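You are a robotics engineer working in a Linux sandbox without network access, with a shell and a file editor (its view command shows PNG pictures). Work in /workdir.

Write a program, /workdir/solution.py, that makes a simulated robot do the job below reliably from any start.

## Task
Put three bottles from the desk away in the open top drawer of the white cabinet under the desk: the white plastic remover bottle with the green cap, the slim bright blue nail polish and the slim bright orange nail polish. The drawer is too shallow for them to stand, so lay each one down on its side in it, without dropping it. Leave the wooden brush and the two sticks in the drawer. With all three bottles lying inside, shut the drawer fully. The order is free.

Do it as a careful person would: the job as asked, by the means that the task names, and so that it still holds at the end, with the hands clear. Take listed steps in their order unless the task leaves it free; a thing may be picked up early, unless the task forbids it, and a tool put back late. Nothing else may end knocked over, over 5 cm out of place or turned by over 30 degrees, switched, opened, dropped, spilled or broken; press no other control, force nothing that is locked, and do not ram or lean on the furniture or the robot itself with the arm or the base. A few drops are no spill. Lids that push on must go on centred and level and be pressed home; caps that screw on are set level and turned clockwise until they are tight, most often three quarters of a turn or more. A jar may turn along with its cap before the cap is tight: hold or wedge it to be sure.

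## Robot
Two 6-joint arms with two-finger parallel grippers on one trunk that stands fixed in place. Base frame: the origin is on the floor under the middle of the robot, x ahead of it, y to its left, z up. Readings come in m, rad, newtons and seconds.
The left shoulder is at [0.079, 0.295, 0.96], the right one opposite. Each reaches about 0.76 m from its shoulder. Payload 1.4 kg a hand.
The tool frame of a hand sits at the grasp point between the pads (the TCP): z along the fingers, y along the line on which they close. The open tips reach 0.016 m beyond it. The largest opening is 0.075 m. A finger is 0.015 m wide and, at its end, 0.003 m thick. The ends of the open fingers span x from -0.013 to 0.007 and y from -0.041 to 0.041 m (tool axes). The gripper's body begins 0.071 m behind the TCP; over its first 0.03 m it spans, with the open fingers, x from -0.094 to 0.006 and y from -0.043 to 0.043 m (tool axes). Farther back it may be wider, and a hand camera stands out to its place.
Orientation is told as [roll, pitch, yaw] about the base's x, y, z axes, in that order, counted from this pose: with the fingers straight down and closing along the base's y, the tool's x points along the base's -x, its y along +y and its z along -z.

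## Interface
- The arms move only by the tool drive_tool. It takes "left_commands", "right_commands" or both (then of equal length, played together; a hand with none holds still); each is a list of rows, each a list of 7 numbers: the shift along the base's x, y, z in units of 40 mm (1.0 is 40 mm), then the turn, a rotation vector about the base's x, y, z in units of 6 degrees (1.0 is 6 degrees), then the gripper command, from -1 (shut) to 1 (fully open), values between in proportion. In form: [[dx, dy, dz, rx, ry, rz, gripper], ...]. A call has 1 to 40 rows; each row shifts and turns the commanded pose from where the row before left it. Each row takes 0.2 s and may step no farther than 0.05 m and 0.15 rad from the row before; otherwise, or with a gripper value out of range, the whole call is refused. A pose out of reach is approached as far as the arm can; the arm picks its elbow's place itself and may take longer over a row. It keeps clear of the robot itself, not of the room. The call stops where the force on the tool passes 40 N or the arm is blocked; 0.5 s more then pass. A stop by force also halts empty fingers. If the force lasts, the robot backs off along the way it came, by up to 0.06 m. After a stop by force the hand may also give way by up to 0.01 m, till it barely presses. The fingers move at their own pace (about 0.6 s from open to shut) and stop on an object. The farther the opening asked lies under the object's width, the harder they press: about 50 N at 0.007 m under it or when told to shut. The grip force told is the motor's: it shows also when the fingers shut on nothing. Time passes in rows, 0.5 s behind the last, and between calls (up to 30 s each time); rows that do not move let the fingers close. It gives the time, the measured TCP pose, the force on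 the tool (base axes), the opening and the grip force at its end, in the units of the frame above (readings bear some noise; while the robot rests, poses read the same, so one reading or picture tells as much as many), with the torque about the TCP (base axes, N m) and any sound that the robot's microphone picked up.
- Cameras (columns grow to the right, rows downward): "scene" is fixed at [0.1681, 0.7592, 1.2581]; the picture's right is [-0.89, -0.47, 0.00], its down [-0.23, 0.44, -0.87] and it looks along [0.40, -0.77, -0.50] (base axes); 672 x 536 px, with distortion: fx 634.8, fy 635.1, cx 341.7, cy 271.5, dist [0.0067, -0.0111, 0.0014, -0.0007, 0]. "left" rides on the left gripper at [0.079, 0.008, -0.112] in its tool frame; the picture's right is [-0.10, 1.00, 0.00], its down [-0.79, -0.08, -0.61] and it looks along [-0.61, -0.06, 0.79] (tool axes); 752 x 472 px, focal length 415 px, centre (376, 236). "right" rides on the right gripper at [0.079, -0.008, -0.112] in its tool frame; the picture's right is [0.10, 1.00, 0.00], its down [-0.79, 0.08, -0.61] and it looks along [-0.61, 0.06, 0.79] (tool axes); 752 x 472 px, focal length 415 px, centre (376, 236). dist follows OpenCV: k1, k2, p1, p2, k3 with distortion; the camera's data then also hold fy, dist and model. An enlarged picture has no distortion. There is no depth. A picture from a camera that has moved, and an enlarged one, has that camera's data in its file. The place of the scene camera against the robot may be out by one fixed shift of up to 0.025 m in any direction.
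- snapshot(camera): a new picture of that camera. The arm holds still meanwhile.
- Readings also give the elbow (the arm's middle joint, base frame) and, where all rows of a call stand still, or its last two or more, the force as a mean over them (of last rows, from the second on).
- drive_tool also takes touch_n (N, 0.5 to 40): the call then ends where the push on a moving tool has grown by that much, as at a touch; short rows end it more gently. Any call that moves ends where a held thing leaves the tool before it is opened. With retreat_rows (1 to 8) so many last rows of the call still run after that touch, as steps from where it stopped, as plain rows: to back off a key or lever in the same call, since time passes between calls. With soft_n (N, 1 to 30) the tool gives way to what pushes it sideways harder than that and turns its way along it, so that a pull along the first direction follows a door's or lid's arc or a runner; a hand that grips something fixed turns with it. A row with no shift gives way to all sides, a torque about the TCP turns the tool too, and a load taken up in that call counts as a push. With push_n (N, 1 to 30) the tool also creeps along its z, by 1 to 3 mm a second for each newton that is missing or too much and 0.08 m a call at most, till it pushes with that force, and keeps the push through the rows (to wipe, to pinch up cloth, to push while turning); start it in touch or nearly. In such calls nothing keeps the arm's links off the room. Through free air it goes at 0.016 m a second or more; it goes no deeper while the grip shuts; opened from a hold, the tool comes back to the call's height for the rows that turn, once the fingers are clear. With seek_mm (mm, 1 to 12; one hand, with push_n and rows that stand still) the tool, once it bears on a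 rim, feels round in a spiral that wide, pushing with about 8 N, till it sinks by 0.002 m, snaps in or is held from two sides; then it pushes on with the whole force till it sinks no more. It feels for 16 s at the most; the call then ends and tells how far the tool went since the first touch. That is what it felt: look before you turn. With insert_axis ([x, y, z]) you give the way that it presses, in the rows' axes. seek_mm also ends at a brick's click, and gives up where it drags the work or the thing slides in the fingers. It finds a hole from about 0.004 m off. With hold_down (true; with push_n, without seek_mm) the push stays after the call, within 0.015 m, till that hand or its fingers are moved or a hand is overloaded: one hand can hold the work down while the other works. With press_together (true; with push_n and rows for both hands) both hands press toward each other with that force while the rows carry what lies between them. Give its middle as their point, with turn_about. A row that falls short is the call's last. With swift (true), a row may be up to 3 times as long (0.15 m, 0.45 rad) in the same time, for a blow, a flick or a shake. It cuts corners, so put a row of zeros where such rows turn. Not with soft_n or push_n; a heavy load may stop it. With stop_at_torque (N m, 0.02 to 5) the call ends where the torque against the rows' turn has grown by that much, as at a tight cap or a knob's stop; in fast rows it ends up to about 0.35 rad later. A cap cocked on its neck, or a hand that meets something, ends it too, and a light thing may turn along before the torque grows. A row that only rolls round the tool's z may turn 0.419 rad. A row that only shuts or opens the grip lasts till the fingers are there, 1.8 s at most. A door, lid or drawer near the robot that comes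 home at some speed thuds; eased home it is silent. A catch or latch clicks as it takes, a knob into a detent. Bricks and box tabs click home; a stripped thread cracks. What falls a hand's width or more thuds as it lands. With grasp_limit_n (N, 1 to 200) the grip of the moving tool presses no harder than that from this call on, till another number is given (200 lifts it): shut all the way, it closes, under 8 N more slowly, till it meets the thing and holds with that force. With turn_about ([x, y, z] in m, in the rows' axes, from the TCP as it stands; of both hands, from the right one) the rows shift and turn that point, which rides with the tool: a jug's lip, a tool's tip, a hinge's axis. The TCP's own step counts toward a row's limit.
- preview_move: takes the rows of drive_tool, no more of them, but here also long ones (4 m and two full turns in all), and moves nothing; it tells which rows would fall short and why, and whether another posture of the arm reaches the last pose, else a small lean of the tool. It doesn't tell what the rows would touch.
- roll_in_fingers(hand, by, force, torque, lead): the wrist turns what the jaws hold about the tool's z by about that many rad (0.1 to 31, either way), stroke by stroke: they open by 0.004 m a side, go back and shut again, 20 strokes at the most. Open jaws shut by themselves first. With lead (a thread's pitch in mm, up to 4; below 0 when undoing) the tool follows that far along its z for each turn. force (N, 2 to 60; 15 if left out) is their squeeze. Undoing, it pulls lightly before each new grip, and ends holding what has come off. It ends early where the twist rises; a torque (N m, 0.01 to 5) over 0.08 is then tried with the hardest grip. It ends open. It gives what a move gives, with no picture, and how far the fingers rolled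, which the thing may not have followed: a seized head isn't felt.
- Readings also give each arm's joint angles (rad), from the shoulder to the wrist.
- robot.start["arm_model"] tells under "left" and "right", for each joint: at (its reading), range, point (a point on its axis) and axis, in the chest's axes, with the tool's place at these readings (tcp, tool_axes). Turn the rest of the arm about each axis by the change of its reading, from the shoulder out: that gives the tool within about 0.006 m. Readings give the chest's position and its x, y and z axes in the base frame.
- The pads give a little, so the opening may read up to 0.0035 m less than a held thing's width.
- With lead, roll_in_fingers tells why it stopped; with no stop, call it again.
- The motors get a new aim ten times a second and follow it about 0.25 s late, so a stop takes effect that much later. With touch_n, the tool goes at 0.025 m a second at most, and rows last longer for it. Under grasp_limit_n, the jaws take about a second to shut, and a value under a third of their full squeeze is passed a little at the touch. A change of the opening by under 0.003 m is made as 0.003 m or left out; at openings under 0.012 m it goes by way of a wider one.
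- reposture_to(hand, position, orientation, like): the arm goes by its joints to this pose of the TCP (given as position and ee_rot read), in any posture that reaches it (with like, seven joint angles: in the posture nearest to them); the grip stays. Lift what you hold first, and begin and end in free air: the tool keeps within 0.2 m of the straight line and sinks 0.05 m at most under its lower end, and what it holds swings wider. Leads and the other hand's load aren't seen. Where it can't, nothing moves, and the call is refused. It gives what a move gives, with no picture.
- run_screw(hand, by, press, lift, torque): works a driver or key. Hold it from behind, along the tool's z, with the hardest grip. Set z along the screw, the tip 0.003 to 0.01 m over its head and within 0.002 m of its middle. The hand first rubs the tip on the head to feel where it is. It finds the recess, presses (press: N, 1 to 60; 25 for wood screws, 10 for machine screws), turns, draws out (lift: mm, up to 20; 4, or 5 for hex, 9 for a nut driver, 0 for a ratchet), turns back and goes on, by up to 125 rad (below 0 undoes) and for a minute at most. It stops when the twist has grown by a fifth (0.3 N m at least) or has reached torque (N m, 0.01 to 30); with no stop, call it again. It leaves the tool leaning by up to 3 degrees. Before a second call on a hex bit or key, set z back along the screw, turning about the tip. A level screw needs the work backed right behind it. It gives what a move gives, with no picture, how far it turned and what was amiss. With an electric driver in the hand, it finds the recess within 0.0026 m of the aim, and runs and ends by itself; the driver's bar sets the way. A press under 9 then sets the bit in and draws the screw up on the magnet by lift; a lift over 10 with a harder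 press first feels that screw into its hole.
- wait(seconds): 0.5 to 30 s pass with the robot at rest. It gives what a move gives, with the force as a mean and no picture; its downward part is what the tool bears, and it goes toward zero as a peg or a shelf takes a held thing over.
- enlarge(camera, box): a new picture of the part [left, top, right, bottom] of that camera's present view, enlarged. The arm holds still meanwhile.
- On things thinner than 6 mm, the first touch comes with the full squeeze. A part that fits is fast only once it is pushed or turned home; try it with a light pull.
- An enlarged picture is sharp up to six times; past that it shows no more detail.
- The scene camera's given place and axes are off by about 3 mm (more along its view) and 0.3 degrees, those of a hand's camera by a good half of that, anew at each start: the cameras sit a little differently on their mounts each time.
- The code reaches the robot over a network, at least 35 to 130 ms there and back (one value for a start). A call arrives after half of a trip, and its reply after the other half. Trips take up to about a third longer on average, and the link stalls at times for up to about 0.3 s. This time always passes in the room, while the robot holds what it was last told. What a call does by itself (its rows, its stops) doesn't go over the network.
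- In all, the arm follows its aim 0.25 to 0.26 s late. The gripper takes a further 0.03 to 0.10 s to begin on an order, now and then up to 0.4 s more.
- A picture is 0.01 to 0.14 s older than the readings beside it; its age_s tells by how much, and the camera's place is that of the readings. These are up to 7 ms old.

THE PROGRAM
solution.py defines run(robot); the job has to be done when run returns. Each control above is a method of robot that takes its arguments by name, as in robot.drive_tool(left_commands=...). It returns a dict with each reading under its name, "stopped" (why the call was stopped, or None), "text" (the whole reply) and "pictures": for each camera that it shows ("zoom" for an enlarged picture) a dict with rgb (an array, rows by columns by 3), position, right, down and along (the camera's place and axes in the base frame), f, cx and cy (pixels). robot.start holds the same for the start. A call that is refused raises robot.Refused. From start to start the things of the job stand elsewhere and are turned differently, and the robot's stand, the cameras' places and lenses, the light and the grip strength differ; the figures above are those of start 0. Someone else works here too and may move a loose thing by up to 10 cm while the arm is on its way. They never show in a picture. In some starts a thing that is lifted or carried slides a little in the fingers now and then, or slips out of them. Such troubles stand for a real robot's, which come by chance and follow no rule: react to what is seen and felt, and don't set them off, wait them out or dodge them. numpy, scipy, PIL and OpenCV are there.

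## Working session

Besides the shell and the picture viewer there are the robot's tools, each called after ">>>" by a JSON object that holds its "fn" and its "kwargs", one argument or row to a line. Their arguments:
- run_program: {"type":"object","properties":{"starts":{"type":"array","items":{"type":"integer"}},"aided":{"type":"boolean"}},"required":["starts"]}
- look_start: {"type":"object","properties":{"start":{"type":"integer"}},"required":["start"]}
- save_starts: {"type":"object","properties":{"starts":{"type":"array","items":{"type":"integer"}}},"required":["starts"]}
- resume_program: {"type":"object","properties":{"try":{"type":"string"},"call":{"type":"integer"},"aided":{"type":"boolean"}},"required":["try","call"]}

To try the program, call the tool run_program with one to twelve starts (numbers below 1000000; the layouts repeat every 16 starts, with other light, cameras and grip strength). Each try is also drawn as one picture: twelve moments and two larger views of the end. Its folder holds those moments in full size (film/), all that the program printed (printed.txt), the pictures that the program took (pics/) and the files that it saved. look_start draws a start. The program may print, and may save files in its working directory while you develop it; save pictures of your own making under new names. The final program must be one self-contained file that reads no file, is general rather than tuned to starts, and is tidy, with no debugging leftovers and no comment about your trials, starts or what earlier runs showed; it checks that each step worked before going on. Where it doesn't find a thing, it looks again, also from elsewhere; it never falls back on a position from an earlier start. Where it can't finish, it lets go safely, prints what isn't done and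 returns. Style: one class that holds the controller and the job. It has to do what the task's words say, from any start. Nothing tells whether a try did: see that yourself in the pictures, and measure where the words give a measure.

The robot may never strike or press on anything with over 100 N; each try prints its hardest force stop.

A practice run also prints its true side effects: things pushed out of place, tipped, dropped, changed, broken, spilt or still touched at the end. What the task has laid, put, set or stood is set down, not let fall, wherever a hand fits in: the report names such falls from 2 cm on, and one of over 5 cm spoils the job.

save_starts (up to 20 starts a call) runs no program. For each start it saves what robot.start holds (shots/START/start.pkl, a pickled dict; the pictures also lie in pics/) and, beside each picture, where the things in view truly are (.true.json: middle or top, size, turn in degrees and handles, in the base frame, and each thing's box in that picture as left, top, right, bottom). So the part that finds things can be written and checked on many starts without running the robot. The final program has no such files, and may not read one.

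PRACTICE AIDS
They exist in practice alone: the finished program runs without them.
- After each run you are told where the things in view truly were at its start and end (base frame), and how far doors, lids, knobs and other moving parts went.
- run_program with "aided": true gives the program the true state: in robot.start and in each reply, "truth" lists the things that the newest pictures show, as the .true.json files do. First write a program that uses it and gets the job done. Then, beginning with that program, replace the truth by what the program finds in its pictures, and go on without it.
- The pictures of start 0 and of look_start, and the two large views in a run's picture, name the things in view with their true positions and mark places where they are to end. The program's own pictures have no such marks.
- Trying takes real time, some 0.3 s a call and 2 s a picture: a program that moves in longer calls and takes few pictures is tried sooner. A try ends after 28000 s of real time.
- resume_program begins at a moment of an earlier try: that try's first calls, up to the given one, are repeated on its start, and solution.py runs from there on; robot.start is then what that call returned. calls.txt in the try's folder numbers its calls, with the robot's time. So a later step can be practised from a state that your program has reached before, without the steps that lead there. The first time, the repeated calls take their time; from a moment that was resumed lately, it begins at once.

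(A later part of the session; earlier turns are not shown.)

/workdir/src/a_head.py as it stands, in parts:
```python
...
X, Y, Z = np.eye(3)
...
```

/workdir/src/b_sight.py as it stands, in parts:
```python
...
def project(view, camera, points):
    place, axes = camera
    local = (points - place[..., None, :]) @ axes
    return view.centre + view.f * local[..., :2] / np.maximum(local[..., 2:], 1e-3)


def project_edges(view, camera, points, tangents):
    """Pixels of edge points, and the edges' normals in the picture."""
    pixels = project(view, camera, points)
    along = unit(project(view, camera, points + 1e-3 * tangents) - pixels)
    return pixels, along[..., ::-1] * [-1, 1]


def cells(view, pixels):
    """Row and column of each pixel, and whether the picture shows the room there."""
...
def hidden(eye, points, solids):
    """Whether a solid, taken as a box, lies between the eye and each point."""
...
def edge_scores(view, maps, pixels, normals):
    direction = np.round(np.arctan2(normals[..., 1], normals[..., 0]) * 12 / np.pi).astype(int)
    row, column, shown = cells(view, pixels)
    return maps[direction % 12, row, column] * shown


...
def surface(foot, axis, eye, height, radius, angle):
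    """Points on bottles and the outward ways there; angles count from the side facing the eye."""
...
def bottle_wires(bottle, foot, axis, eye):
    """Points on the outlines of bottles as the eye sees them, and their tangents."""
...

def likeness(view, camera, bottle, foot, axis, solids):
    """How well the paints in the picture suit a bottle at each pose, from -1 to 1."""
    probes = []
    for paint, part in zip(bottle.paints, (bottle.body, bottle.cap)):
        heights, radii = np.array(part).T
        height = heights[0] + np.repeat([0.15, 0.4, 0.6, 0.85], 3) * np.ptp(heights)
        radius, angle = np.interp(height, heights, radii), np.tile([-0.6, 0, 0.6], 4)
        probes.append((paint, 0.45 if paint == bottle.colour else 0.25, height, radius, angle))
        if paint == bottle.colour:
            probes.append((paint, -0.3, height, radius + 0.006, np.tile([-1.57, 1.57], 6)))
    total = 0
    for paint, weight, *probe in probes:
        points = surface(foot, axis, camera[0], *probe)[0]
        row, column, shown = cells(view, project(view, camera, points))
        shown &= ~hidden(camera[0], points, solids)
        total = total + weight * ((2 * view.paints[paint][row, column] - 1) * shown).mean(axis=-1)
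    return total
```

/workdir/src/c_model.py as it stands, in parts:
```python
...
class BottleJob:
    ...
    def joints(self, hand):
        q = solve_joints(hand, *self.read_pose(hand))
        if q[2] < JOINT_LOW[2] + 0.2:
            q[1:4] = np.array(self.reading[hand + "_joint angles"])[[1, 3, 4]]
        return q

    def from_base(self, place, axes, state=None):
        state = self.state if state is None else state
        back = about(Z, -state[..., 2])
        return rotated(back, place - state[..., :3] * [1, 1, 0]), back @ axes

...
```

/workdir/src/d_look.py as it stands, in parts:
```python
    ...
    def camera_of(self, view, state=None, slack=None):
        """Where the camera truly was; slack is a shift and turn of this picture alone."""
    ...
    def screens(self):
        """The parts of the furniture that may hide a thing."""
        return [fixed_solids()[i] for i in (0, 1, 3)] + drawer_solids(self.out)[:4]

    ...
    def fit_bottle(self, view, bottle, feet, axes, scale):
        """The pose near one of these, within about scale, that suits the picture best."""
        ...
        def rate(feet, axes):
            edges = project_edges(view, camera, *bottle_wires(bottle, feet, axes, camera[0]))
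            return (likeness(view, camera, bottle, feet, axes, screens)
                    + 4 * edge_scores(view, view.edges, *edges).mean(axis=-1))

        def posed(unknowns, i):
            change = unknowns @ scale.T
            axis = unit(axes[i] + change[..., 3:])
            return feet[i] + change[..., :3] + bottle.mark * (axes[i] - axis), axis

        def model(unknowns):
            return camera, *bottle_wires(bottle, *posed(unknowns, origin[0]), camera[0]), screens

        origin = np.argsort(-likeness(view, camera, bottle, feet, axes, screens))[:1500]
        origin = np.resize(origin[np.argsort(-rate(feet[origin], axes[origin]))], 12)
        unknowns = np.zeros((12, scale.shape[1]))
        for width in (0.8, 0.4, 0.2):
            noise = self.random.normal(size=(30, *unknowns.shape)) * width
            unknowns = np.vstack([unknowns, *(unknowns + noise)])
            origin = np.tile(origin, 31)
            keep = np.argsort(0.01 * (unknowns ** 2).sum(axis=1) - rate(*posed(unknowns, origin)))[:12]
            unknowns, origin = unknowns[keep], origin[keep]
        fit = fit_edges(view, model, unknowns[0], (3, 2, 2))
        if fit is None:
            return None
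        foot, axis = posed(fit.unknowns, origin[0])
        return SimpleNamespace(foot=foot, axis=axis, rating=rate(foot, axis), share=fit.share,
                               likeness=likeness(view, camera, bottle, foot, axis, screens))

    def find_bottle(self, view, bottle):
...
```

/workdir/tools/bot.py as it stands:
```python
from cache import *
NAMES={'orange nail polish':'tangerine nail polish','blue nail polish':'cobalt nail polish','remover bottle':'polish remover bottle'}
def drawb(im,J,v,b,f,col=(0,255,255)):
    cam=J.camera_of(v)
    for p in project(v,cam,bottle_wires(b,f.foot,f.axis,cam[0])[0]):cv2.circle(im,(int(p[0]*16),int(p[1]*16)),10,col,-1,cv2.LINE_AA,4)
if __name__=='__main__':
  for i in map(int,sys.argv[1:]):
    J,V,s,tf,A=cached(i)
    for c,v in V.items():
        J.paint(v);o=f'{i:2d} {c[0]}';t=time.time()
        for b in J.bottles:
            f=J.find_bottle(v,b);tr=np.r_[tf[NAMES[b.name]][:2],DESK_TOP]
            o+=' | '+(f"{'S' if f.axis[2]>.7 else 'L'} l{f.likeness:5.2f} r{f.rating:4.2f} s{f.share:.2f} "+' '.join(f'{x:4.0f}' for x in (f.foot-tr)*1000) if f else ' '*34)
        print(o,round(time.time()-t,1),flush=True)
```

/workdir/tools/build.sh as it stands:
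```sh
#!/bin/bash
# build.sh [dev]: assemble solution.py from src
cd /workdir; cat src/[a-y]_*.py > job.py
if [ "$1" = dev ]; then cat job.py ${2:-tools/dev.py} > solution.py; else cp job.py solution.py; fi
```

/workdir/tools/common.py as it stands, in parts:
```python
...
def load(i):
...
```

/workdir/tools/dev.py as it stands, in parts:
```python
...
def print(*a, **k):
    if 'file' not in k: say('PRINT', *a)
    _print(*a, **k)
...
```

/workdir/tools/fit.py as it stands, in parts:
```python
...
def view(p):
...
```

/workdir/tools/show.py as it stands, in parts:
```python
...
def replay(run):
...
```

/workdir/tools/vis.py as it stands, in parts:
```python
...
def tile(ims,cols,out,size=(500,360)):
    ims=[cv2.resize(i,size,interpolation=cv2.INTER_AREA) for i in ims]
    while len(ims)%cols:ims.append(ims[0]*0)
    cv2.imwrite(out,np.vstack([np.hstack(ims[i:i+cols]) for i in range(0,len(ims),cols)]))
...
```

```bash
cd /workdir; export OMP_NUM_THREADS=1 OPENBLAS_NUM_THREADS=1; python3 - <<'E'
import re
s=open('src/b_sight.py').read()
old=s[s.index('def likeness('):]
new='''def likeness(view, camera, bottle, foot, axis, solids):
    """How well the paints suit a bottle at each pose, from -1 to 1, and how much of it shows."""
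    probes = []
    for paint, part in zip(bottle.paints, (bottle.body, bottle.cap)):
        heights, radii = np.array(part).T
        height = heights[0] + np.repeat([0.15, 0.4, 0.6, 0.85], 3) * np.ptp(heights)
        radius, angle = np.interp(height, heights, radii), np.tile([-0.6, 0, 0.6], 4)
        probes.append((paint, 0.45 if paint == bottle.colour else 0.25, height, radius, angle))
        if paint == bottle.colour:
            probes.append((paint, -0.3, height, radius + 0.006, np.tile([-1.57, 1.57], 6)))
    total = in_sight = 0
    for paint, weight, *probe in probes:
        points = surface(foot, axis, camera[0], *probe)[0]
        row, column, shown = cells(view, project(view, camera, points))
        shown &= ~hidden(camera[0], points, solids)
        total = total + weight * ((2 * view.paints[paint][row, column] - 1) * shown).mean(axis=-1)
        in_sight = in_sight + abs(weight) * shown.mean(axis=-1)
    return total, in_sight
'''
open('src/b_sight.py','w').write(s.replace(old,new))
s=open('src/d_look.py').read()
s=s.replace('''            edges = project_edges(view, camera, *bottle_wires(bottle, feet, axes, camera[0]))
            return (likeness(view, camera, bottle, feet, axes, screens)
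                    + 4 * edge_scores(view, view.edges, *edges).mean(axis=-1))
''','''            points, tangents = bottle_wires(bottle, feet, axes, camera[0])
            edges = edge_scores(view, view.edges, *project_edges(view, camera, points, tangents))
            return (likeness(view, camera, bottle, feet, axes, screens)[0]
                    + 4 * (edges * ~hidden(camera[0], points, screens)).mean(axis=-1))
''')
s=s.replace("np.argsort(-likeness(view, camera, bottle, feet, axes, screens))[:1500]","np.argsort(-likeness(view, camera, bottle, feet, axes, screens)[0])[:1500]")
s=s.replace('''        return SimpleNamespace(foot=foot, axis=axis, rating=rate(foot, axis), share=fit.share,
                               likeness=likeness(view, camera, bottle, foot, axis, screens))
''','''        like, in_sight = likeness(view, camera, bottle, foot, axis, screens)
        return SimpleNamespace(foot=foot, axis=axis, rating=rate(foot, axis), share=fit.share,
                               likeness=like, in_sight=in_sight, hits=fit.hits)
''')
open('src/d_look.py','w').write(s)
E
tools/build.sh dev
cat > tools/track.py <<'E'
from show import *
rng=np.random.default_rng(1)
def truth_of(J,r,b):
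    for t in r['truth'] or []:
        if t['name']==NAMES[b.name] and abs(t['foot_top_z'][0]-0.74)<0.002 and t['tilt']==0:
            p,_=J.from_base(np.array([*t['centre'][:2],0.74]),np.eye(3));return p
out=[]
for run in sys.argv[1:]:
    get,rec=replay(run);T={}
    for r in rec:
        J,v,p,r=get(r['n'])
        for b in J.bottles:
            t=truth_of(J,r,b)
            if t is not None:T[b.name]=t
            if b.name not in T or b.foot is None or np.linalg.norm(b.foot-T[b.name])>.03 or (J.grip and J.grip.bottle is b):continue
            t=T[b.name];cam=J.camera_of(v);scale=np.diag([0.006,0.006,0.003,.01,.01,.01])
            for kind in (0,1,1):
                a=rng.uniform(0,7);d=(rng.uniform(0,.008) if kind==0 else rng.uniform(.03,.1))*np.array([np.cos(a),np.sin(a),0])
                if likeness(v,cam,b,t+d,Z,J.screens())[1]<.05:continue
                f=J.fit_bottle(v,b,(t+d)[None],Z[None],scale)
                if f:out.append((run,r['n'],v.camera,b.name[:4],kind,f.likeness,f.in_sight,f.rating,f.share,f.hits,*((f.foot-t)*1000),np.linalg.norm(cam[0]-t)))
                else:out.append((run,r['n'],v.camera,b.name[:4],kind,*[0]*9))
pickle.dump(out,open('/tmp/track_%s.pkl'%sys.argv[1],'wb'))
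E
cd tools; (python3 track.py 010_start4 010_start0 &  python3 track.py 010_start5 010_start6; wait); python3 - <<'E'
import pickle,glob,numpy as np
o=sum((pickle.load(open(f,'rb')) for f in glob.glob('/tmp/track_*.pkl')),[])
print(len(o))
for kind in (0,1):
  print('kind',kind)
  for r in o:
    if r[4]!=kind: continue
    l,vis,rat,sh,hits=r[5:10]; e=np.hypot(*r[10:12])
    q=l/max(vis,.01)
    if (kind==0 and (rat<1.6) and vis>0) or (kind==1 and q>0.3 and sh>.3): print(r[0][-1],r[1],r[2][0],r[3],f'l{l:.2f} v{vis:.2f} q{q:.2f} r{rat:.2f} s{sh:.2f} h{hits:.0f} err',np.round(r[10:13]),f'd{r[13]:.2f}')
E
```

```text
891
kind 0
5 1 r oran l0.33 v0.41 q0.79 r0.62 s0.36 h7 err [-5.  5.  1.] d0.39
5 3 r remo l0.20 v0.20 q1.00 r0.51 s0.56 h31 err [11.  3.  5.] d0.26
5 4 r remo l0.15 v0.15 q1.00 r0.45 s0.47 h17 err [-7.  1. -0.] d0.22
5 8 r blue l0.23 v0.36 q0.65 r0.39 s0.43 h12 err [-1.  1.  3.] d0.23
5 8 r remo l0.70 v1.00 q0.70 r1.31 s0.50 h45 err [-6. -2.  3.] d0.21
5 11 r remo l0.94 v1.00 q0.94 r1.16 s0.39 h35 err [ 2. -0.  5.] d0.21
5 14 r blue l0.08 v0.07 q1.00 r0.10 s0.11 h2 err [ 3.  2. -0.] d0.21
5 14 r remo l0.73 v1.00 q0.73 r1.24 s0.40 h36 err [-6. -4.  3.] d0.21
5 17 r blue l0.19 v0.36 q0.53 r0.31 s0.45 h12 err [-1.  1.  3.] d0.23
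5 17 r remo l0.69 v1.00 q0.69 r1.29 s0.49 h44 err [-6. -1.  3.] d0.21
5 20 r blue l0.08 v0.07 q1.00 r0.28 s0.84 h11 err [-6.  1.  1.] d0.21
5 20 r remo l0.73 v1.00 q0.73 r1.29 s0.47 h42 err [-9. -2.  3.] d0.21
5 23 r blue l0.08 v0.07 q1.00 r0.30 s0.70 h11 err [-1. -0.  2.] d0.21
5 23 r remo l0.71 v1.00 q0.71 r1.14 s0.52 h46 err [-11.  -3.   2.] d0.21
5 26 r remo l0.66 v1.00 q0.66 r1.20 s0.59 h53 err [-6. -4.  3.] d0.21
5 29 r blue l0.46 v0.46 q1.00 r0.63 s0.49 h15 err [-2.  1.  2.] d0.23
5 29 r remo l0.69 v1.00 q0.69 r1.20 s0.51 h46 err [-6.  1.  3.] d0.21
5 32 r remo l0.74 v1.00 q0.74 r1.30 s0.45 h40 err [-9.  0.  2.] d0.21
5 35 r remo l0.68 v1.00 q0.68 r1.22 s0.39 h34 err [-7. -2.  2.] d0.21
5 38 r blue l0.46 v0.46 q1.00 r0.53 s0.45 h13 err [1. 1. 2.] d0.23
5 38 r remo l0.72 v1.00 q0.72 r1.29 s0.45 h40 err [-5.  3.  4.] d0.20
6 3 r remo l0.47 v1.00 q0.47 r0.80 s0.47 h39 err [ 0. -7.  1.] d0.35
6 4 r blue l0.67 v0.75 q0.89 r1.41 s0.83 h33 err [ 1. -6.  1.] d0.21
6 4 r remo l0.56 v0.94 q0.60 r0.98 s0.44 h32 err [-4. -8. -1.] d0.30
6 8 r remo l0.71 v1.00 q0.71 r1.33 s0.55 h55 err [ 3. -7.  1.] d0.31
6 9 r remo l0.67 v0.77 q0.87 r1.22 s0.71 h44 err [ 3. -6.  1.] d0.28
6 16 r remo l0.70 v0.70 q1.00 r1.26 s0.51 h36 err [ 0. -1. -1.] d0.47
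6 17 r remo l0.81 v1.00 q0.81 r1.49 s0.50 h50 err [-7. -3. -0.] d0.43
6 21 r remo l0.80 v0.94 q0.85 r1.32 s0.55 h39 err [-4. -2.  2.] d0.21
6 27 r remo l0.51 v0.74 q0.69 r1.21 s0.51 h40 err [-6. -3. -0.] d0.47
6 32 r remo l0.86 v0.94 q0.92 r1.37 s0.51 h36 err [-2.  0.  2.] d0.21
6 37 r remo l0.97 v1.00 q0.97 r1.57 s0.48 h47 err [ 0.  5. -0.] d0.39
6 38 r remo l0.71 v0.74 q0.96 r1.33 s0.50 h35 err [-4. -2. -1.] d0.47
6 43 r remo l0.80 v0.94 q0.86 r1.29 s0.53 h37 err [-3.  0.  3.] d0.23
6 48 r remo l0.93 v1.00 q0.93 r1.59 s0.52 h49 err [-8.  3.  1.] d0.39
6 49 r remo l0.70 v0.70 q1.00 r1.28 s0.52 h36 err [ 1.  1. -2.] d0.47
6 50 r remo l0.89 v1.00 q0.89 r1.59 s0.50 h46 err [-6.  1. -2.] d0.43
6 57 r remo l0.83 v0.94 q0.88 r1.37 s0.51 h36 err [-4. -3.  2.] d0.21
6 63 r remo l0.74 v0.74 q1.00 r1.31 s0.51 h39 err [-2. -1. -0.] d0.47
6 68 r remo l0.84 v0.94 q0.90 r1.39 s0.51 h36 err [-4. -2.  2.] d0.23
6 73 r remo l0.96 v1.00 q0.96 r1.58 s0.54 h51 err [-4.  3.  0.] d0.39
6 74 r remo l0.51 v0.74 q0.69 r1.08 s0.51 h39 err [-7. -4. -1.] d0.47
6 79 r remo l0.84 v0.94 q0.90 r1.33 s0.55 h39 err [-3. -0.  2.] d0.21
6 84 r remo l0.97 v1.00 q0.97 r1.59 s0.52 h47 err [ 2.  5. -1.] d0.39
6 85 r remo l0.55 v0.66 q0.83 r1.13 s0.48 h32 err [-4. -3. -2.] d0.47
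6 90 r remo l0.82 v0.94 q0.87 r1.30 s0.55 h38 err [-3. -1.  2.] d0.22
6 96 r remo l0.53 v0.74 q0.72 r1.13 s0.50 h35 err [-6. -3. -1.] d0.47
6 101 r remo l0.87 v0.94 q0.93 r1.38 s0.55 h39 err [-5. -2.  1.] d0.21
6 107 r remo l0.70 v0.70 q1.00 r1.27 s0.52 h36 err [-0. -1. -2.] d0.47
6 108 r remo l0.88 v0.88 q1.00 r1.55 s0.50 h45 err [-6.  1. -1.] d0.44
6 112 r remo l0.79 v0.94 q0.85 r1.26 s0.54 h38 err [-6.  2.  1.] d0.21
6 117 r remo l0.97 v1.00 q0.97 r1.59 s0.54 h50 err [-5.  2. -0.] d0.39
6 118 r remo l0.70 v0.70 q1.00 r1.25 s0.52 h36 err [-2. -0. -1.] d0.47
4 2 s oran l0.10 v1.00 q0.10 r0.12 s0.16 h11 err [-2.  4. -0.] d0.98
4 2 s blue l0.06 v1.00 q0.06 r0.46 s0.40 h27 err [7. 2. 0.] d0.98
4 2 s remo l-0.40 v1.00 q-0.40 r-0.45 s0.17 h15 err [ 3. -7. -1.] d1.08
4 3 l remo l0.24 v0.24 q1.00 r0.73 s0.52 h27 err [-0.  4. -0.] d0.42
4 4 s oran l0.10 v1.00 q0.10 r0.11 s0.17 h11 err [-3.  4.  0.] d0.98
4 4 s blue l0.07 v1.00 q0.07 r0.48 s0.37 h25 err [ 3. -1.  1.] d0.98
4 4 s remo l-0.40 v1.00 q-0.40 r-0.41 s0.21 h21 err [-2.  8. -0.] d1.08
4 5 l remo l0.56 v0.57 q0.99 r1.17 s0.48 h35 err [1. 3. 0.] d0.41
4 6 l remo l0.42 v0.42 q1.00 r0.76 s0.54 h20 err [ 1.  2. -3.] d0.36
4 7 l remo l0.81 v0.85 q0.95 r1.47 s0.56 h52 err [-11.   0.  -0.] d0.44
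4 8 l oran l0.81 v0.81 q1.00 r1.57 s0.57 h30 err [-6.  6.  2.] d0.21
4 8 l blue l0.38 v0.40 q0.97 r1.06 s0.73 h25 err [2. 2. 2.] d0.25
4 8 l remo l0.51 v0.88 q0.59 r0.83 s0.47 h29 err [-4.  8.  0.] d0.33
4 9 l oran l0.74 v0.76 q0.98 r1.50 s0.56 h28 err [-11.   4.  -0.] d0.17
4 9 l blue l0.19 v0.21 q0.93 r0.60 s0.75 h16 err [-1.  0.  2.] d0.22
4 9 l remo l0.64 v0.85 q0.75 r1.05 s0.56 h28 err [-6. 10.  1.] d0.29
4 12 s blue l0.08 v1.00 q0.08 r0.54 s0.43 h29 err [2. 3. 1.] d0.98
4 12 s remo l-0.40 v1.00 q-0.40 r-0.42 s0.15 h15 err [-2.  1.  0.] d1.08
4 13 l remo l0.36 v0.36 q1.00 r0.87 s0.52 h30 err [-0.  4. -1.] d0.42
4 14 s blue l0.09 v1.00 q0.09 r0.58 s0.43 h29 err [6. 5. 0.] d0.98
4 14 s remo l-0.40 v1.00 q-0.40 r-0.41 s0.20 h20 err [ 4. -0.  1.] d1.08
4 15 l remo l0.47 v0.53 q0.89 r1.07 s0.46 h30 err [-4.  2. -1.] d0.41
4 16 l remo l0.55 v0.55 q1.00 r0.97 s0.59 h23 err [ 0.  2. -1.] d0.36
4 19 r remo l0.31 v0.31 q1.00 r0.68 s0.49 h23 err [ 2.  5. -1.] d0.30
4 20 r blue l0.44 v0.44 q1.00 r1.18 s0.68 h28 err [-5.  1.  0.] d0.17
4 20 r remo l0.18 v0.18 q1.00 r0.44 s0.69 h17 err [-3.  3. -2.] d0.27
4 22 s remo l0.77 v1.00 q0.77 r1.54 s0.52 h48 err [-7.  3. -1.] d1.08
4 24 l blue l0.44 v0.44 q1.00 r1.32 s0.80 h32 err [-7.  3. -3.] d0.24
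4 24 l remo l0.67 v0.94 q0.71 r1.05 s0.44 h32 err [-2.  5.  1.] d0.22
4 26 s blue l-0.00 v1.00 q-0.00 r0.38 s0.46 h31 err [-1.  6. -0.] d0.98
4 26 s remo l-0.40 v1.00 q-0.40 r-0.43 s0.12 h12 err [-2.  4.  1.] d1.08
4 27 l remo l0.34 v0.34 q1.00 r0.99 s0.60 h33 err [-6.  7. -1.] d0.42
4 28 s blue l-0.01 v1.00 q-0.01 r0.36 s0.50 h34 err [-6.  2. -0.] d0.98
4 28 s remo l-0.40 v1.00 q-0.40 r-0.41 s0.16 h16 err [-3.  9.  1.] d1.08
4 29 l remo l0.49 v0.53 q0.93 r1.10 s0.45 h31 err [-5.  4. -1.] d0.41
4 30 l remo l0.38 v0.38 q1.00 r0.73 s0.49 h18 err [-4.  5. -1.] d0.36
4 31 l remo l0.85 v0.85 q1.00 r1.58 s0.53 h49 err [-8.  3. -0.] d0.44
4 32 l blue l0.39 v0.39 q1.00 r1.31 s0.76 h34 err [-8.  3. -4.] d0.25
4 32 l remo l0.68 v0.94 q0.72 r1.17 s0.44 h31 err [-5.  6. -1.] d0.23
4 34 s blue l0.01 v1.00 q0.01 r0.38 s0.46 h31 err [ 1.  8. -0.] d0.98
4 34 s remo l-0.40 v1.00 q-0.40 r-0.42 s0.18 h18 err [-7. -2.  1.] d1.08
4 35 l remo l0.36 v0.36 q1.00 r0.94 s0.55 h29 err [-5.  7. -1.] d0.42
4 36 s blue l0.01 v1.00 q0.01 r0.35 s0.43 h29 err [-0.  7. -1.] d0.98
4 36 s remo l-0.40 v1.00 q-0.40 r-0.41 s0.18 h18 err [-0.  7.  1.] d1.08
4 37 l remo l0.52 v0.53 q0.98 r1.15 s0.49 h32 err [-5.  4. -2.] d0.42
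4 38 l remo l0.42 v0.42 q1.00 r0.76 s0.48 h17 err [-0.  5. -2.] d0.36
4 39 l remo l0.82 v0.85 q0.96 r1.41 s0.49 h40 err [-1.  7. -2.] d0.44
4 41 r blue l0.25 v0.25 q1.00 r0.85 s0.84 h19 err [-5. -1. -0.] d0.21
4 41 r remo l0.15 v0.36 q0.40 r0.57 s0.58 h20 err [1. 3. 2.] d0.30
4 43 s remo l0.77 v1.00 q0.77 r1.57 s0.51 h47 err [-7.  3. -1.] d1.08
4 44 r remo l0.24 v0.24 q1.00 r0.49 s0.47 h20 err [-1.  1.  0.] d0.30
4 45 r blue l0.44 v0.44 q1.00 r1.04 s0.58 h24 err [-3.  1.  1.] d0.17
4 45 r remo l0.18 v0.18 q1.00 r0.42 s0.52 h12 err [-1.  6. -1.] d0.27
4 48 r remo l0.24 v0.24 q1.00 r0.47 s0.47 h19 err [-2.  3.  0.] d0.30
4 49 r blue l0.39 v0.39 q1.00 r1.02 s0.66 h26 err [-4.  0.  0.] d0.17
4 49 r remo l0.13 v0.13 q1.00 r0.37 s0.67 h13 err [ 0.  6. -1.] d0.27
4 51 s remo l0.77 v1.00 q0.77 r1.60 s0.52 h53 err [-9.  1. -0.] d1.08
4 53 l blue l0.40 v0.40 q1.00 r1.24 s0.79 h29 err [-10.   3.  -4.] d0.25
4 53 l remo l0.64 v0.94 q0.69 r1.19 s0.40 h29 err [-4.  6. -1.] d0.22
4 55 s blue l0.08 v1.00 q0.08 r0.54 s0.38 h26 err [-2.  4.  0.] d0.98
4 55 s remo l-0.40 v1.00 q-0.40 r-0.38 s0.18 h17 err [ 2. -4. -1.] d1.08
4 56 l remo l0.36 v0.36 q1.00 r1.00 s0.63 h34 err [-10.   7.  -1.] d0.42
4 57 s blue l0.07 v1.00 q0.07 r0.50 s0.38 h25 err [-2.  4. -0.] d0.98
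4 57 s remo l-0.40 v1.00 q-0.40 r-0.39 s0.18 h16 err [ 3. -5. -1.] d1.08
4 58 l remo l0.53 v0.53 q1.00 r1.12 s0.43 h28 err [-3.  3. -2.] d0.41
4 59 l remo l0.46 v0.46 q1.00 r0.69 s0.41 h15 err [-1.  4. -3.] d0.36
4 60 l remo l0.84 v0.85 q0.98 r1.41 s0.51 h41 err [-1.  7. -3.] d0.44
4 62 r remo l0.22 v0.22 q1.00 r0.50 s0.63 h26 err [-2.  4. -2.] d0.32
4 63 r blue l0.39 v0.39 q1.00 r0.90 s0.49 h20 err [-2.  2.  3.] d0.17
4 63 r remo l0.08 v0.08 q1.00 r0.27 s0.57 h9 err [-2.  5. -1.] d0.28
4 66 r remo l0.26 v0.26 q1.00 r0.69 s0.49 h31 err [-1.  1. -0.] d0.30
4 67 r blue l0.81 v0.81 q1.00 r1.55 s0.66 h36 err [1. 1. 4.] d0.18
4 67 r remo l0.15 v0.15 q1.00 r0.32 s0.69 h25 err [-5.  3.  1.] d0.27
4 72 l remo l0.65 v0.94 q0.70 r1.18 s0.40 h29 err [-4.  6. -1.] d0.22
4 74 s remo l-0.40 v1.00 q-0.40 r-0.44 s0.18 h17 err [ -2. -10.  -1.] d1.08
4 75 l remo l0.34 v0.34 q1.00 r0.82 s0.48 h29 err [ 0.  8. -1.] d0.42
4 76 s remo l-0.40 v1.00 q-0.40 r-0.43 s0.16 h16 err [2. 5. 0.] d1.08
4 77 l remo l0.46 v0.53 q0.86 r1.17 s0.52 h34 err [-11.   4.  -1.] d0.42
4 78 l remo l0.46 v0.46 q1.00 r0.79 s0.48 h18 err [-3.  6. -3.] d0.36
4 79 l remo l0.83 v0.85 q0.98 r1.49 s0.51 h43 err [-7.  4. -2.] d0.44
4 80 l remo l0.83 v0.94 q0.88 r1.17 s0.37 h25 err [ 6. -0.  0.] d0.23
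4 82 s remo l-0.40 v1.00 q-0.40 r-0.42 s0.15 h13 err [-0. -8. -1.] d1.08
4 83 l remo l0.36 v0.36 q1.00 r0.96 s0.59 h32 err [-9.  7. -1.] d0.42
4 84 s remo l-0.40 v1.00 q-0.40 r-0.42 s0.18 h19 err [-2.  9.  1.] d1.08
4 85 l remo l0.51 v0.51 q1.00 r1.10 s0.41 h26 err [-3.  3. -2.] d0.41
4 86 l remo l0.38 v0.38 q1.00 r0.68 s0.49 h18 err [-8.  6. -1.] d0.36
0 3 l remo l0.36 v0.36 q1.00 r0.74 s0.47 h29 err [-0.  1. -1.] d0.32
0 4 l blue l0.60 v0.69 q0.87 r1.23 s0.65 h21 err [-1.  0. -0.] d0.20
0 4 l remo l0.34 v0.40 q0.85 r0.73 s0.55 h29 err [0. 1. 0.] d0.28
0 8 l remo l0.96 v1.00 q0.96 r1.42 s0.54 h50 err [ 3. -1.  0.] d0.27
0 9 l remo l0.86 v0.96 q0.90 r1.28 s0.54 h33 err [ 0. -6. -2.] d0.24
0 13 l remo l0.64 v0.94 q0.68 r1.33 s0.45 h37 err [2. 1. 1.] d0.21
0 16 l remo l0.64 v0.94 q0.68 r1.25 s0.44 h32 err [2. 2. 1.] d0.21
0 19 l remo l0.64 v0.94 q0.68 r1.20 s0.40 h30 err [-1.  1.  1.] d0.21
0 22 l remo l0.64 v0.94 q0.68 r1.24 s0.42 h32 err [1. 3. 1.] d0.20
0 25 l remo l0.65 v0.94 q0.69 r1.29 s0.42 h32 err [1. 3. 1.] d0.21
0 28 l remo l0.70 v1.00 q0.70 r1.43 s0.49 h43 err [2. 3. 2.] d0.21
0 29 l remo l0.61 v1.00 q0.61 r1.41 s0.49 h44 err [3. 2. 2.] d0.18
kind 1
5 3 r oran l0.66 v1.00 q0.66 r1.71 s0.41 h28 err [-22.  -1.  -2.] d0.21
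5 3 r blue l0.75 v1.00 q0.75 r1.14 s0.43 h29 err [ 63. -15.   4.] d0.26
5 4 r oran l0.58 v1.00 q0.58 r0.82 s0.30 h20 err [57.  4.  6.] d0.17
5 4 r blue l0.52 v1.00 q0.52 r0.85 s0.34 h22 err [ 46. -12.   1.] d0.22
5 4 r remo l0.22 v0.44 q0.50 r0.33 s0.39 h25 err [33. 58. -2.] d0.22
5 14 r remo l0.32 v0.36 q0.88 r0.45 s0.32 h18 err [ 59. -46.  -0.] d0.21
5 19 s remo l1.00 v1.00 q1.00 r1.28 s0.34 h33 err [  4. -18.  -0.] d1.20
5 20 r blue l0.08 v0.07 q1.00 r0.31 s0.42 h6 err [34. -6.  0.] d0.21
5 29 r blue l0.46 v0.48 q0.96 r0.68 s0.31 h11 err [ 79. -27.   6.] d0.23
5 32 r remo l0.18 v0.45 q0.41 r0.42 s0.35 h21 err [ 14. -52.   0.] d0.21
5 35 r remo l0.51 v0.96 q0.53 r0.85 s0.47 h40 err [-18. -15.  -1.] d0.21
5 38 r blue l0.31 v0.46 q0.67 r0.52 s0.35 h11 err [ 43. -14.   3.] d0.23
6 4 r oran l0.59 v0.81 q0.72 r1.07 s0.45 h24 err [30. -2.  1.] d0.16
6 4 r blue l0.27 v0.81 q0.34 r0.46 s0.42 h16 err [-39.  -5.   1.] d0.21
6 8 r blue l0.75 v1.00 q0.75 r0.92 s0.32 h21 err [72.  3.  0.] d0.21
6 8 r blue l0.62 v1.00 q0.62 r0.74 s0.31 h21 err [-27. -13.  -1.] d0.21
6 12 s remo l0.83 v1.00 q0.83 r1.33 s0.43 h40 err [ 8. 27. -1.] d0.96
6 21 r remo l0.44 v0.94 q0.47 r0.54 s0.35 h25 err [25.  8.  5.] d0.21
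6 23 s remo l0.57 v1.00 q0.57 r1.02 s0.36 h37 err [ 7. 32. -0.] d0.96
6 26 r remo l0.78 v1.00 q0.78 r1.15 s0.32 h31 err [-24.  -2.   4.] d0.39
6 28 r remo l0.21 v0.21 q1.00 r0.46 s0.40 h24 err [ 39. -25.  -0.] d0.43
6 28 r remo l0.08 v0.08 q1.00 r0.22 s0.33 h14 err [91. 18. -0.] d0.43
6 29 r remo l0.99 v1.00 q0.99 r1.50 s0.35 h31 err [25.  2. -5.] d0.45
6 38 r remo l0.15 v0.19 q0.78 r0.26 s0.36 h17 err [93. 26. -0.] d0.47
6 38 r remo l0.45 v0.78 q0.58 r0.98 s0.48 h39 err [-20. -10.   3.] d0.47
6 39 r remo l1.00 v1.00 q1.00 r1.79 s0.55 h48 err [12. 15. -7.] d0.43
6 40 r remo l0.55 v1.00 q0.55 r1.24 s0.53 h53 err [-21.   2.   1.] d0.45
6 43 r remo l0.52 v0.88 q0.60 r0.70 s0.40 h26 err [-20.  -6.  -4.] d0.23
6 47 s remo l0.52 v1.00 q0.52 r0.95 s0.37 h34 err [ 6. 33. -2.] d0.96
6 64 r remo l0.55 v0.85 q0.65 r0.69 s0.34 h29 err [29. 28. -1.] d0.43
6 74 r remo l0.14 v0.15 q0.95 r0.26 s0.31 h15 err [ 24. -44.  -0.] d0.47
6 81 s remo l0.83 v1.00 q0.83 r1.32 s0.43 h39 err [ 3. 27. -2.] d0.96
6 97 r remo l0.77 v1.00 q0.77 r1.38 s0.42 h43 err [-16. -10.   1.] d0.44
6 97 r remo l0.32 v0.32 q1.00 r0.45 s0.30 h17 err [75. 23.  1.] d0.44
6 108 r remo l0.25 v0.25 q1.00 r0.34 s0.30 h14 err [82. 27. -0.] d0.44
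6 109 r remo l0.78 v1.00 q0.78 r1.60 s0.50 h50 err [-17.   2.   4.] d0.45
6 109 r remo l0.77 v1.00 q0.77 r0.86 s0.33 h31 err [36.  1. -1.] d0.45
6 115 r remo l0.75 v1.00 q0.75 r1.44 s0.47 h48 err [-21.  -5.   3.] d0.45
4 3 l oran l0.60 v1.00 q0.60 r0.88 s0.36 h24 err [-21.   3.   4.] d0.34
4 9 l remo l0.10 v0.23 q0.42 r0.15 s0.44 h14 err [-82.  25.   0.] d0.29
4 17 l remo l0.99 v1.00 q0.99 r1.22 s0.36 h31 err [30. 12. -5.] d0.44
4 19 r remo l0.26 v0.41 q0.64 r0.50 s0.44 h25 err [30. 16.  1.] d0.30
4 19 r remo l0.15 v0.15 q1.00 r0.37 s0.45 h19 err [-27. -11.  -1.] d0.30
4 20 r remo l0.24 v0.31 q0.76 r0.34 s0.36 h12 err [18. 20.  1.] d0.27
4 24 l blue l0.39 v0.69 q0.56 r0.78 s0.43 h21 err [ 26. -39.   1.] d0.24
4 31 l blue l0.69 v1.00 q0.69 r1.35 s0.44 h29 err [28. -0. -2.] d0.37
4 38 l blue l0.68 v0.68 q1.00 r1.71 s0.51 h26 err [-18.   9.   4.] d0.33
4 38 l remo l0.36 v0.36 q1.00 r0.63 s0.51 h16 err [-25.   6.   4.] d0.36
4 43 s blue l0.60 v1.00 q0.60 r1.18 s0.35 h23 err [21. 22. -2.] d0.98
4 44 r blue l0.69 v0.81 q0.85 r1.27 s0.49 h26 err [36.  1.  5.] d0.21
4 44 r remo l0.17 v0.17 q1.00 r0.36 s0.31 h10 err [-53. -29.   0.] d0.30
4 45 r remo l0.10 v0.10 q1.00 r0.15 s0.63 h13 err [-41. -17.  -0.] d0.27
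4 47 s remo l0.35 v1.00 q0.35 r0.90 s0.43 h43 err [-24. -12.   2.] d1.08
4 48 r blue l0.29 v0.62 q0.46 r0.58 s0.32 h15 err [54.  2.  2.] d0.21
4 48 r blue l0.69 v0.81 q0.85 r1.26 s0.46 h24 err [35.  3.  5.] d0.21
4 58 l remo l0.22 v0.28 q0.81 r0.35 s0.33 h18 err [99. -1.  1.] d0.41
4 59 l blue l0.65 v1.00 q0.65 r1.29 s0.36 h24 err [18. -8. -2.] d0.34
4 60 l blue l0.65 v1.00 q0.65 r1.16 s0.39 h26 err [29.  0. -4.] d0.37
4 60 l remo l1.00 v1.00 q1.00 r1.11 s0.33 h29 err [26. 11. -4.] d0.44
4 62 r remo l0.19 v0.49 q0.38 r0.38 s0.34 h19 err [75. 44.  0.] d0.32
4 63 r remo l0.04 v0.08 q0.50 r0.10 s0.51 h10 err [-36.  -6.   0.] d0.28
4 66 r blue l0.83 v1.00 q0.83 r1.90 s0.54 h36 err [-18.  -1.  -5.] d0.21
4 66 r remo l0.17 v0.17 q1.00 r0.44 s0.50 h26 err [-46. -24.   0.] d0.30
4 67 r blue l0.73 v0.81 q0.90 r1.36 s0.53 h28 err [27.  2.  5.] d0.18
4 75 l remo l0.22 v0.59 q0.37 r0.58 s0.33 h24 err [10. 58.  1.] d0.42
4 77 l remo l0.32 v0.55 q0.59 r0.54 s0.33 h26 err [-49.   1.   2.] d0.42
4 85 l remo l0.34 v0.51 q0.67 r0.55 s0.33 h19 err [41.  8. -1.] d0.41
0 3 l remo l0.52 v0.52 q1.00 r0.77 s0.42 h24 err [57. 41.  0.] d0.32
0 4 l oran l0.56 v0.81 q0.69 r0.84 s0.30 h16 err [42. 10.  4.] d0.16
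0 4 l blue l0.38 v0.62 q0.60 r0.68 s0.39 h16 err [34. -3.  1.] d0.20
0 6 l remo l0.08 v0.12 q0.67 r0.21 s0.46 h9 err [-12.  88.   0.] d0.46
0 8 l remo l0.25 v0.38 q0.67 r0.74 s0.62 h32 err [-75. -49.   0.] d0.27
0 8 l remo l0.17 v0.17 q1.00 r0.33 s0.41 h22 err [  7. -81.   2.] d0.27
0 13 l remo l0.24 v0.32 q0.76 r0.59 s0.45 h23 err [-21.  50.   0.] d0.21
0 16 l remo l0.11 v0.37 q0.30 r0.22 s0.31 h15 err [11. 69. -0.] d0.21
0 28 l remo l0.32 v1.00 q0.32 r0.83 s0.40 h36 err [46.  1. -2.] d0.21
```

```bash
cd /workdir; export OMP_NUM_THREADS=1 OPENBLAS_NUM_THREADS=1; cat > tools/fric.py <<'E'
import pickle,sys,glob,numpy as np
np.set_printoptions(precision=2,suppress=True,linewidth=200)
for run in sys.argv[1:]:
  L=pickle.load(open(glob.glob(f'/workdir/runs/{run}*/joints.pkl')[0],'rb'))
  for hand in ('left','right'):
    R=[x for x in L if x[0]==hand and x[6]]
    if len(R)<12: continue
    print(run,hand,len(R))
    for j in range(6):
        rows=[]
        for h,a0,path,q0,q1,ld,done,n in R:
            p=np.r_[a0[j],path[:,j]]
            # distance travelled in the last direction
            d=np.diff(p);k=len(d)-1;s=np.sign(d[-1]);tr=0
            while k>=0 and d[k]*s>=0: tr+=abs(d[k]);k-=1
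            if tr>0.08: rows.append((s,np.degrees(p[-1]-q1[j]),ld))
        r=np.array(rows)
        if len(r)<4: continue
        up,dn=r[r[:,0]>0,1],r[r[:,0]<0,1]
        f=lambda a: f'{np.median(a):5.2f}±{a.std():.2f}({len(a)})' if len(a) else '-'
        print('  j',j,'up',f(up),'down',f(dn))
E
python3 tools/fric.py 010_start0 010_start4 010_start6
```

```text
010_start0 left 102
  j 0 up  0.52±0.35(12) down  0.07±0.20(9)
  j 1 up  0.56±0.31(24) down -1.15±0.44(13)
  j 2 up  0.49±0.28(9) down -0.23±0.40(22)
  j 3 up  0.08±0.30(16) down -0.90±1.28(15)
  j 4 up  0.39±0.19(5) down -0.30±0.31(7)
  j 5 up  0.61±0.37(11) down  0.13±0.26(9)
010_start4 left 74
  j 0 up  0.22±0.11(22) down -0.25±0.08(23)
  j 1 up  0.91±0.26(17) down -0.63±0.34(6)
  j 2 up  0.15±0.24(9) down -0.45±0.54(27)
  j 3 up  0.13±0.31(19) down -0.40±0.42(25)
  j 4 up  0.46±0.15(11) down -0.22±0.14(22)
  j 5 up  0.29±0.23(16) down -0.31±0.19(24)
010_start4 right 60
  j 0 up  0.21±0.11(7) down -0.22±0.14(10)
  j 1 up  1.01±0.24(18) down -0.73±0.38(14)
  j 2 up  0.12±0.37(8) down -1.03±0.50(24)
  j 3 up  0.83±0.45(16) down -0.23±0.28(16)
  j 4 up  0.31±0.19(9) down -0.41±0.10(7)
  j 5 up  0.29±0.12(7) down -0.19±0.20(8)
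010_start6 right 141
  j 0 up  0.17±0.10(21) down -0.22±0.11(48)
  j 1 up  0.74±0.25(52) down -0.90±0.29(35)
  j 2 up  0.20±0.33(32) down -0.76±0.56(51)
  j 3 up  0.94±0.38(34) down  0.21±0.34(70)
  j 4 up  0.22±0.15(31) down -0.28±0.19(36)
  j 5 up  0.26±0.11(32) down -0.28±0.15(51)
```

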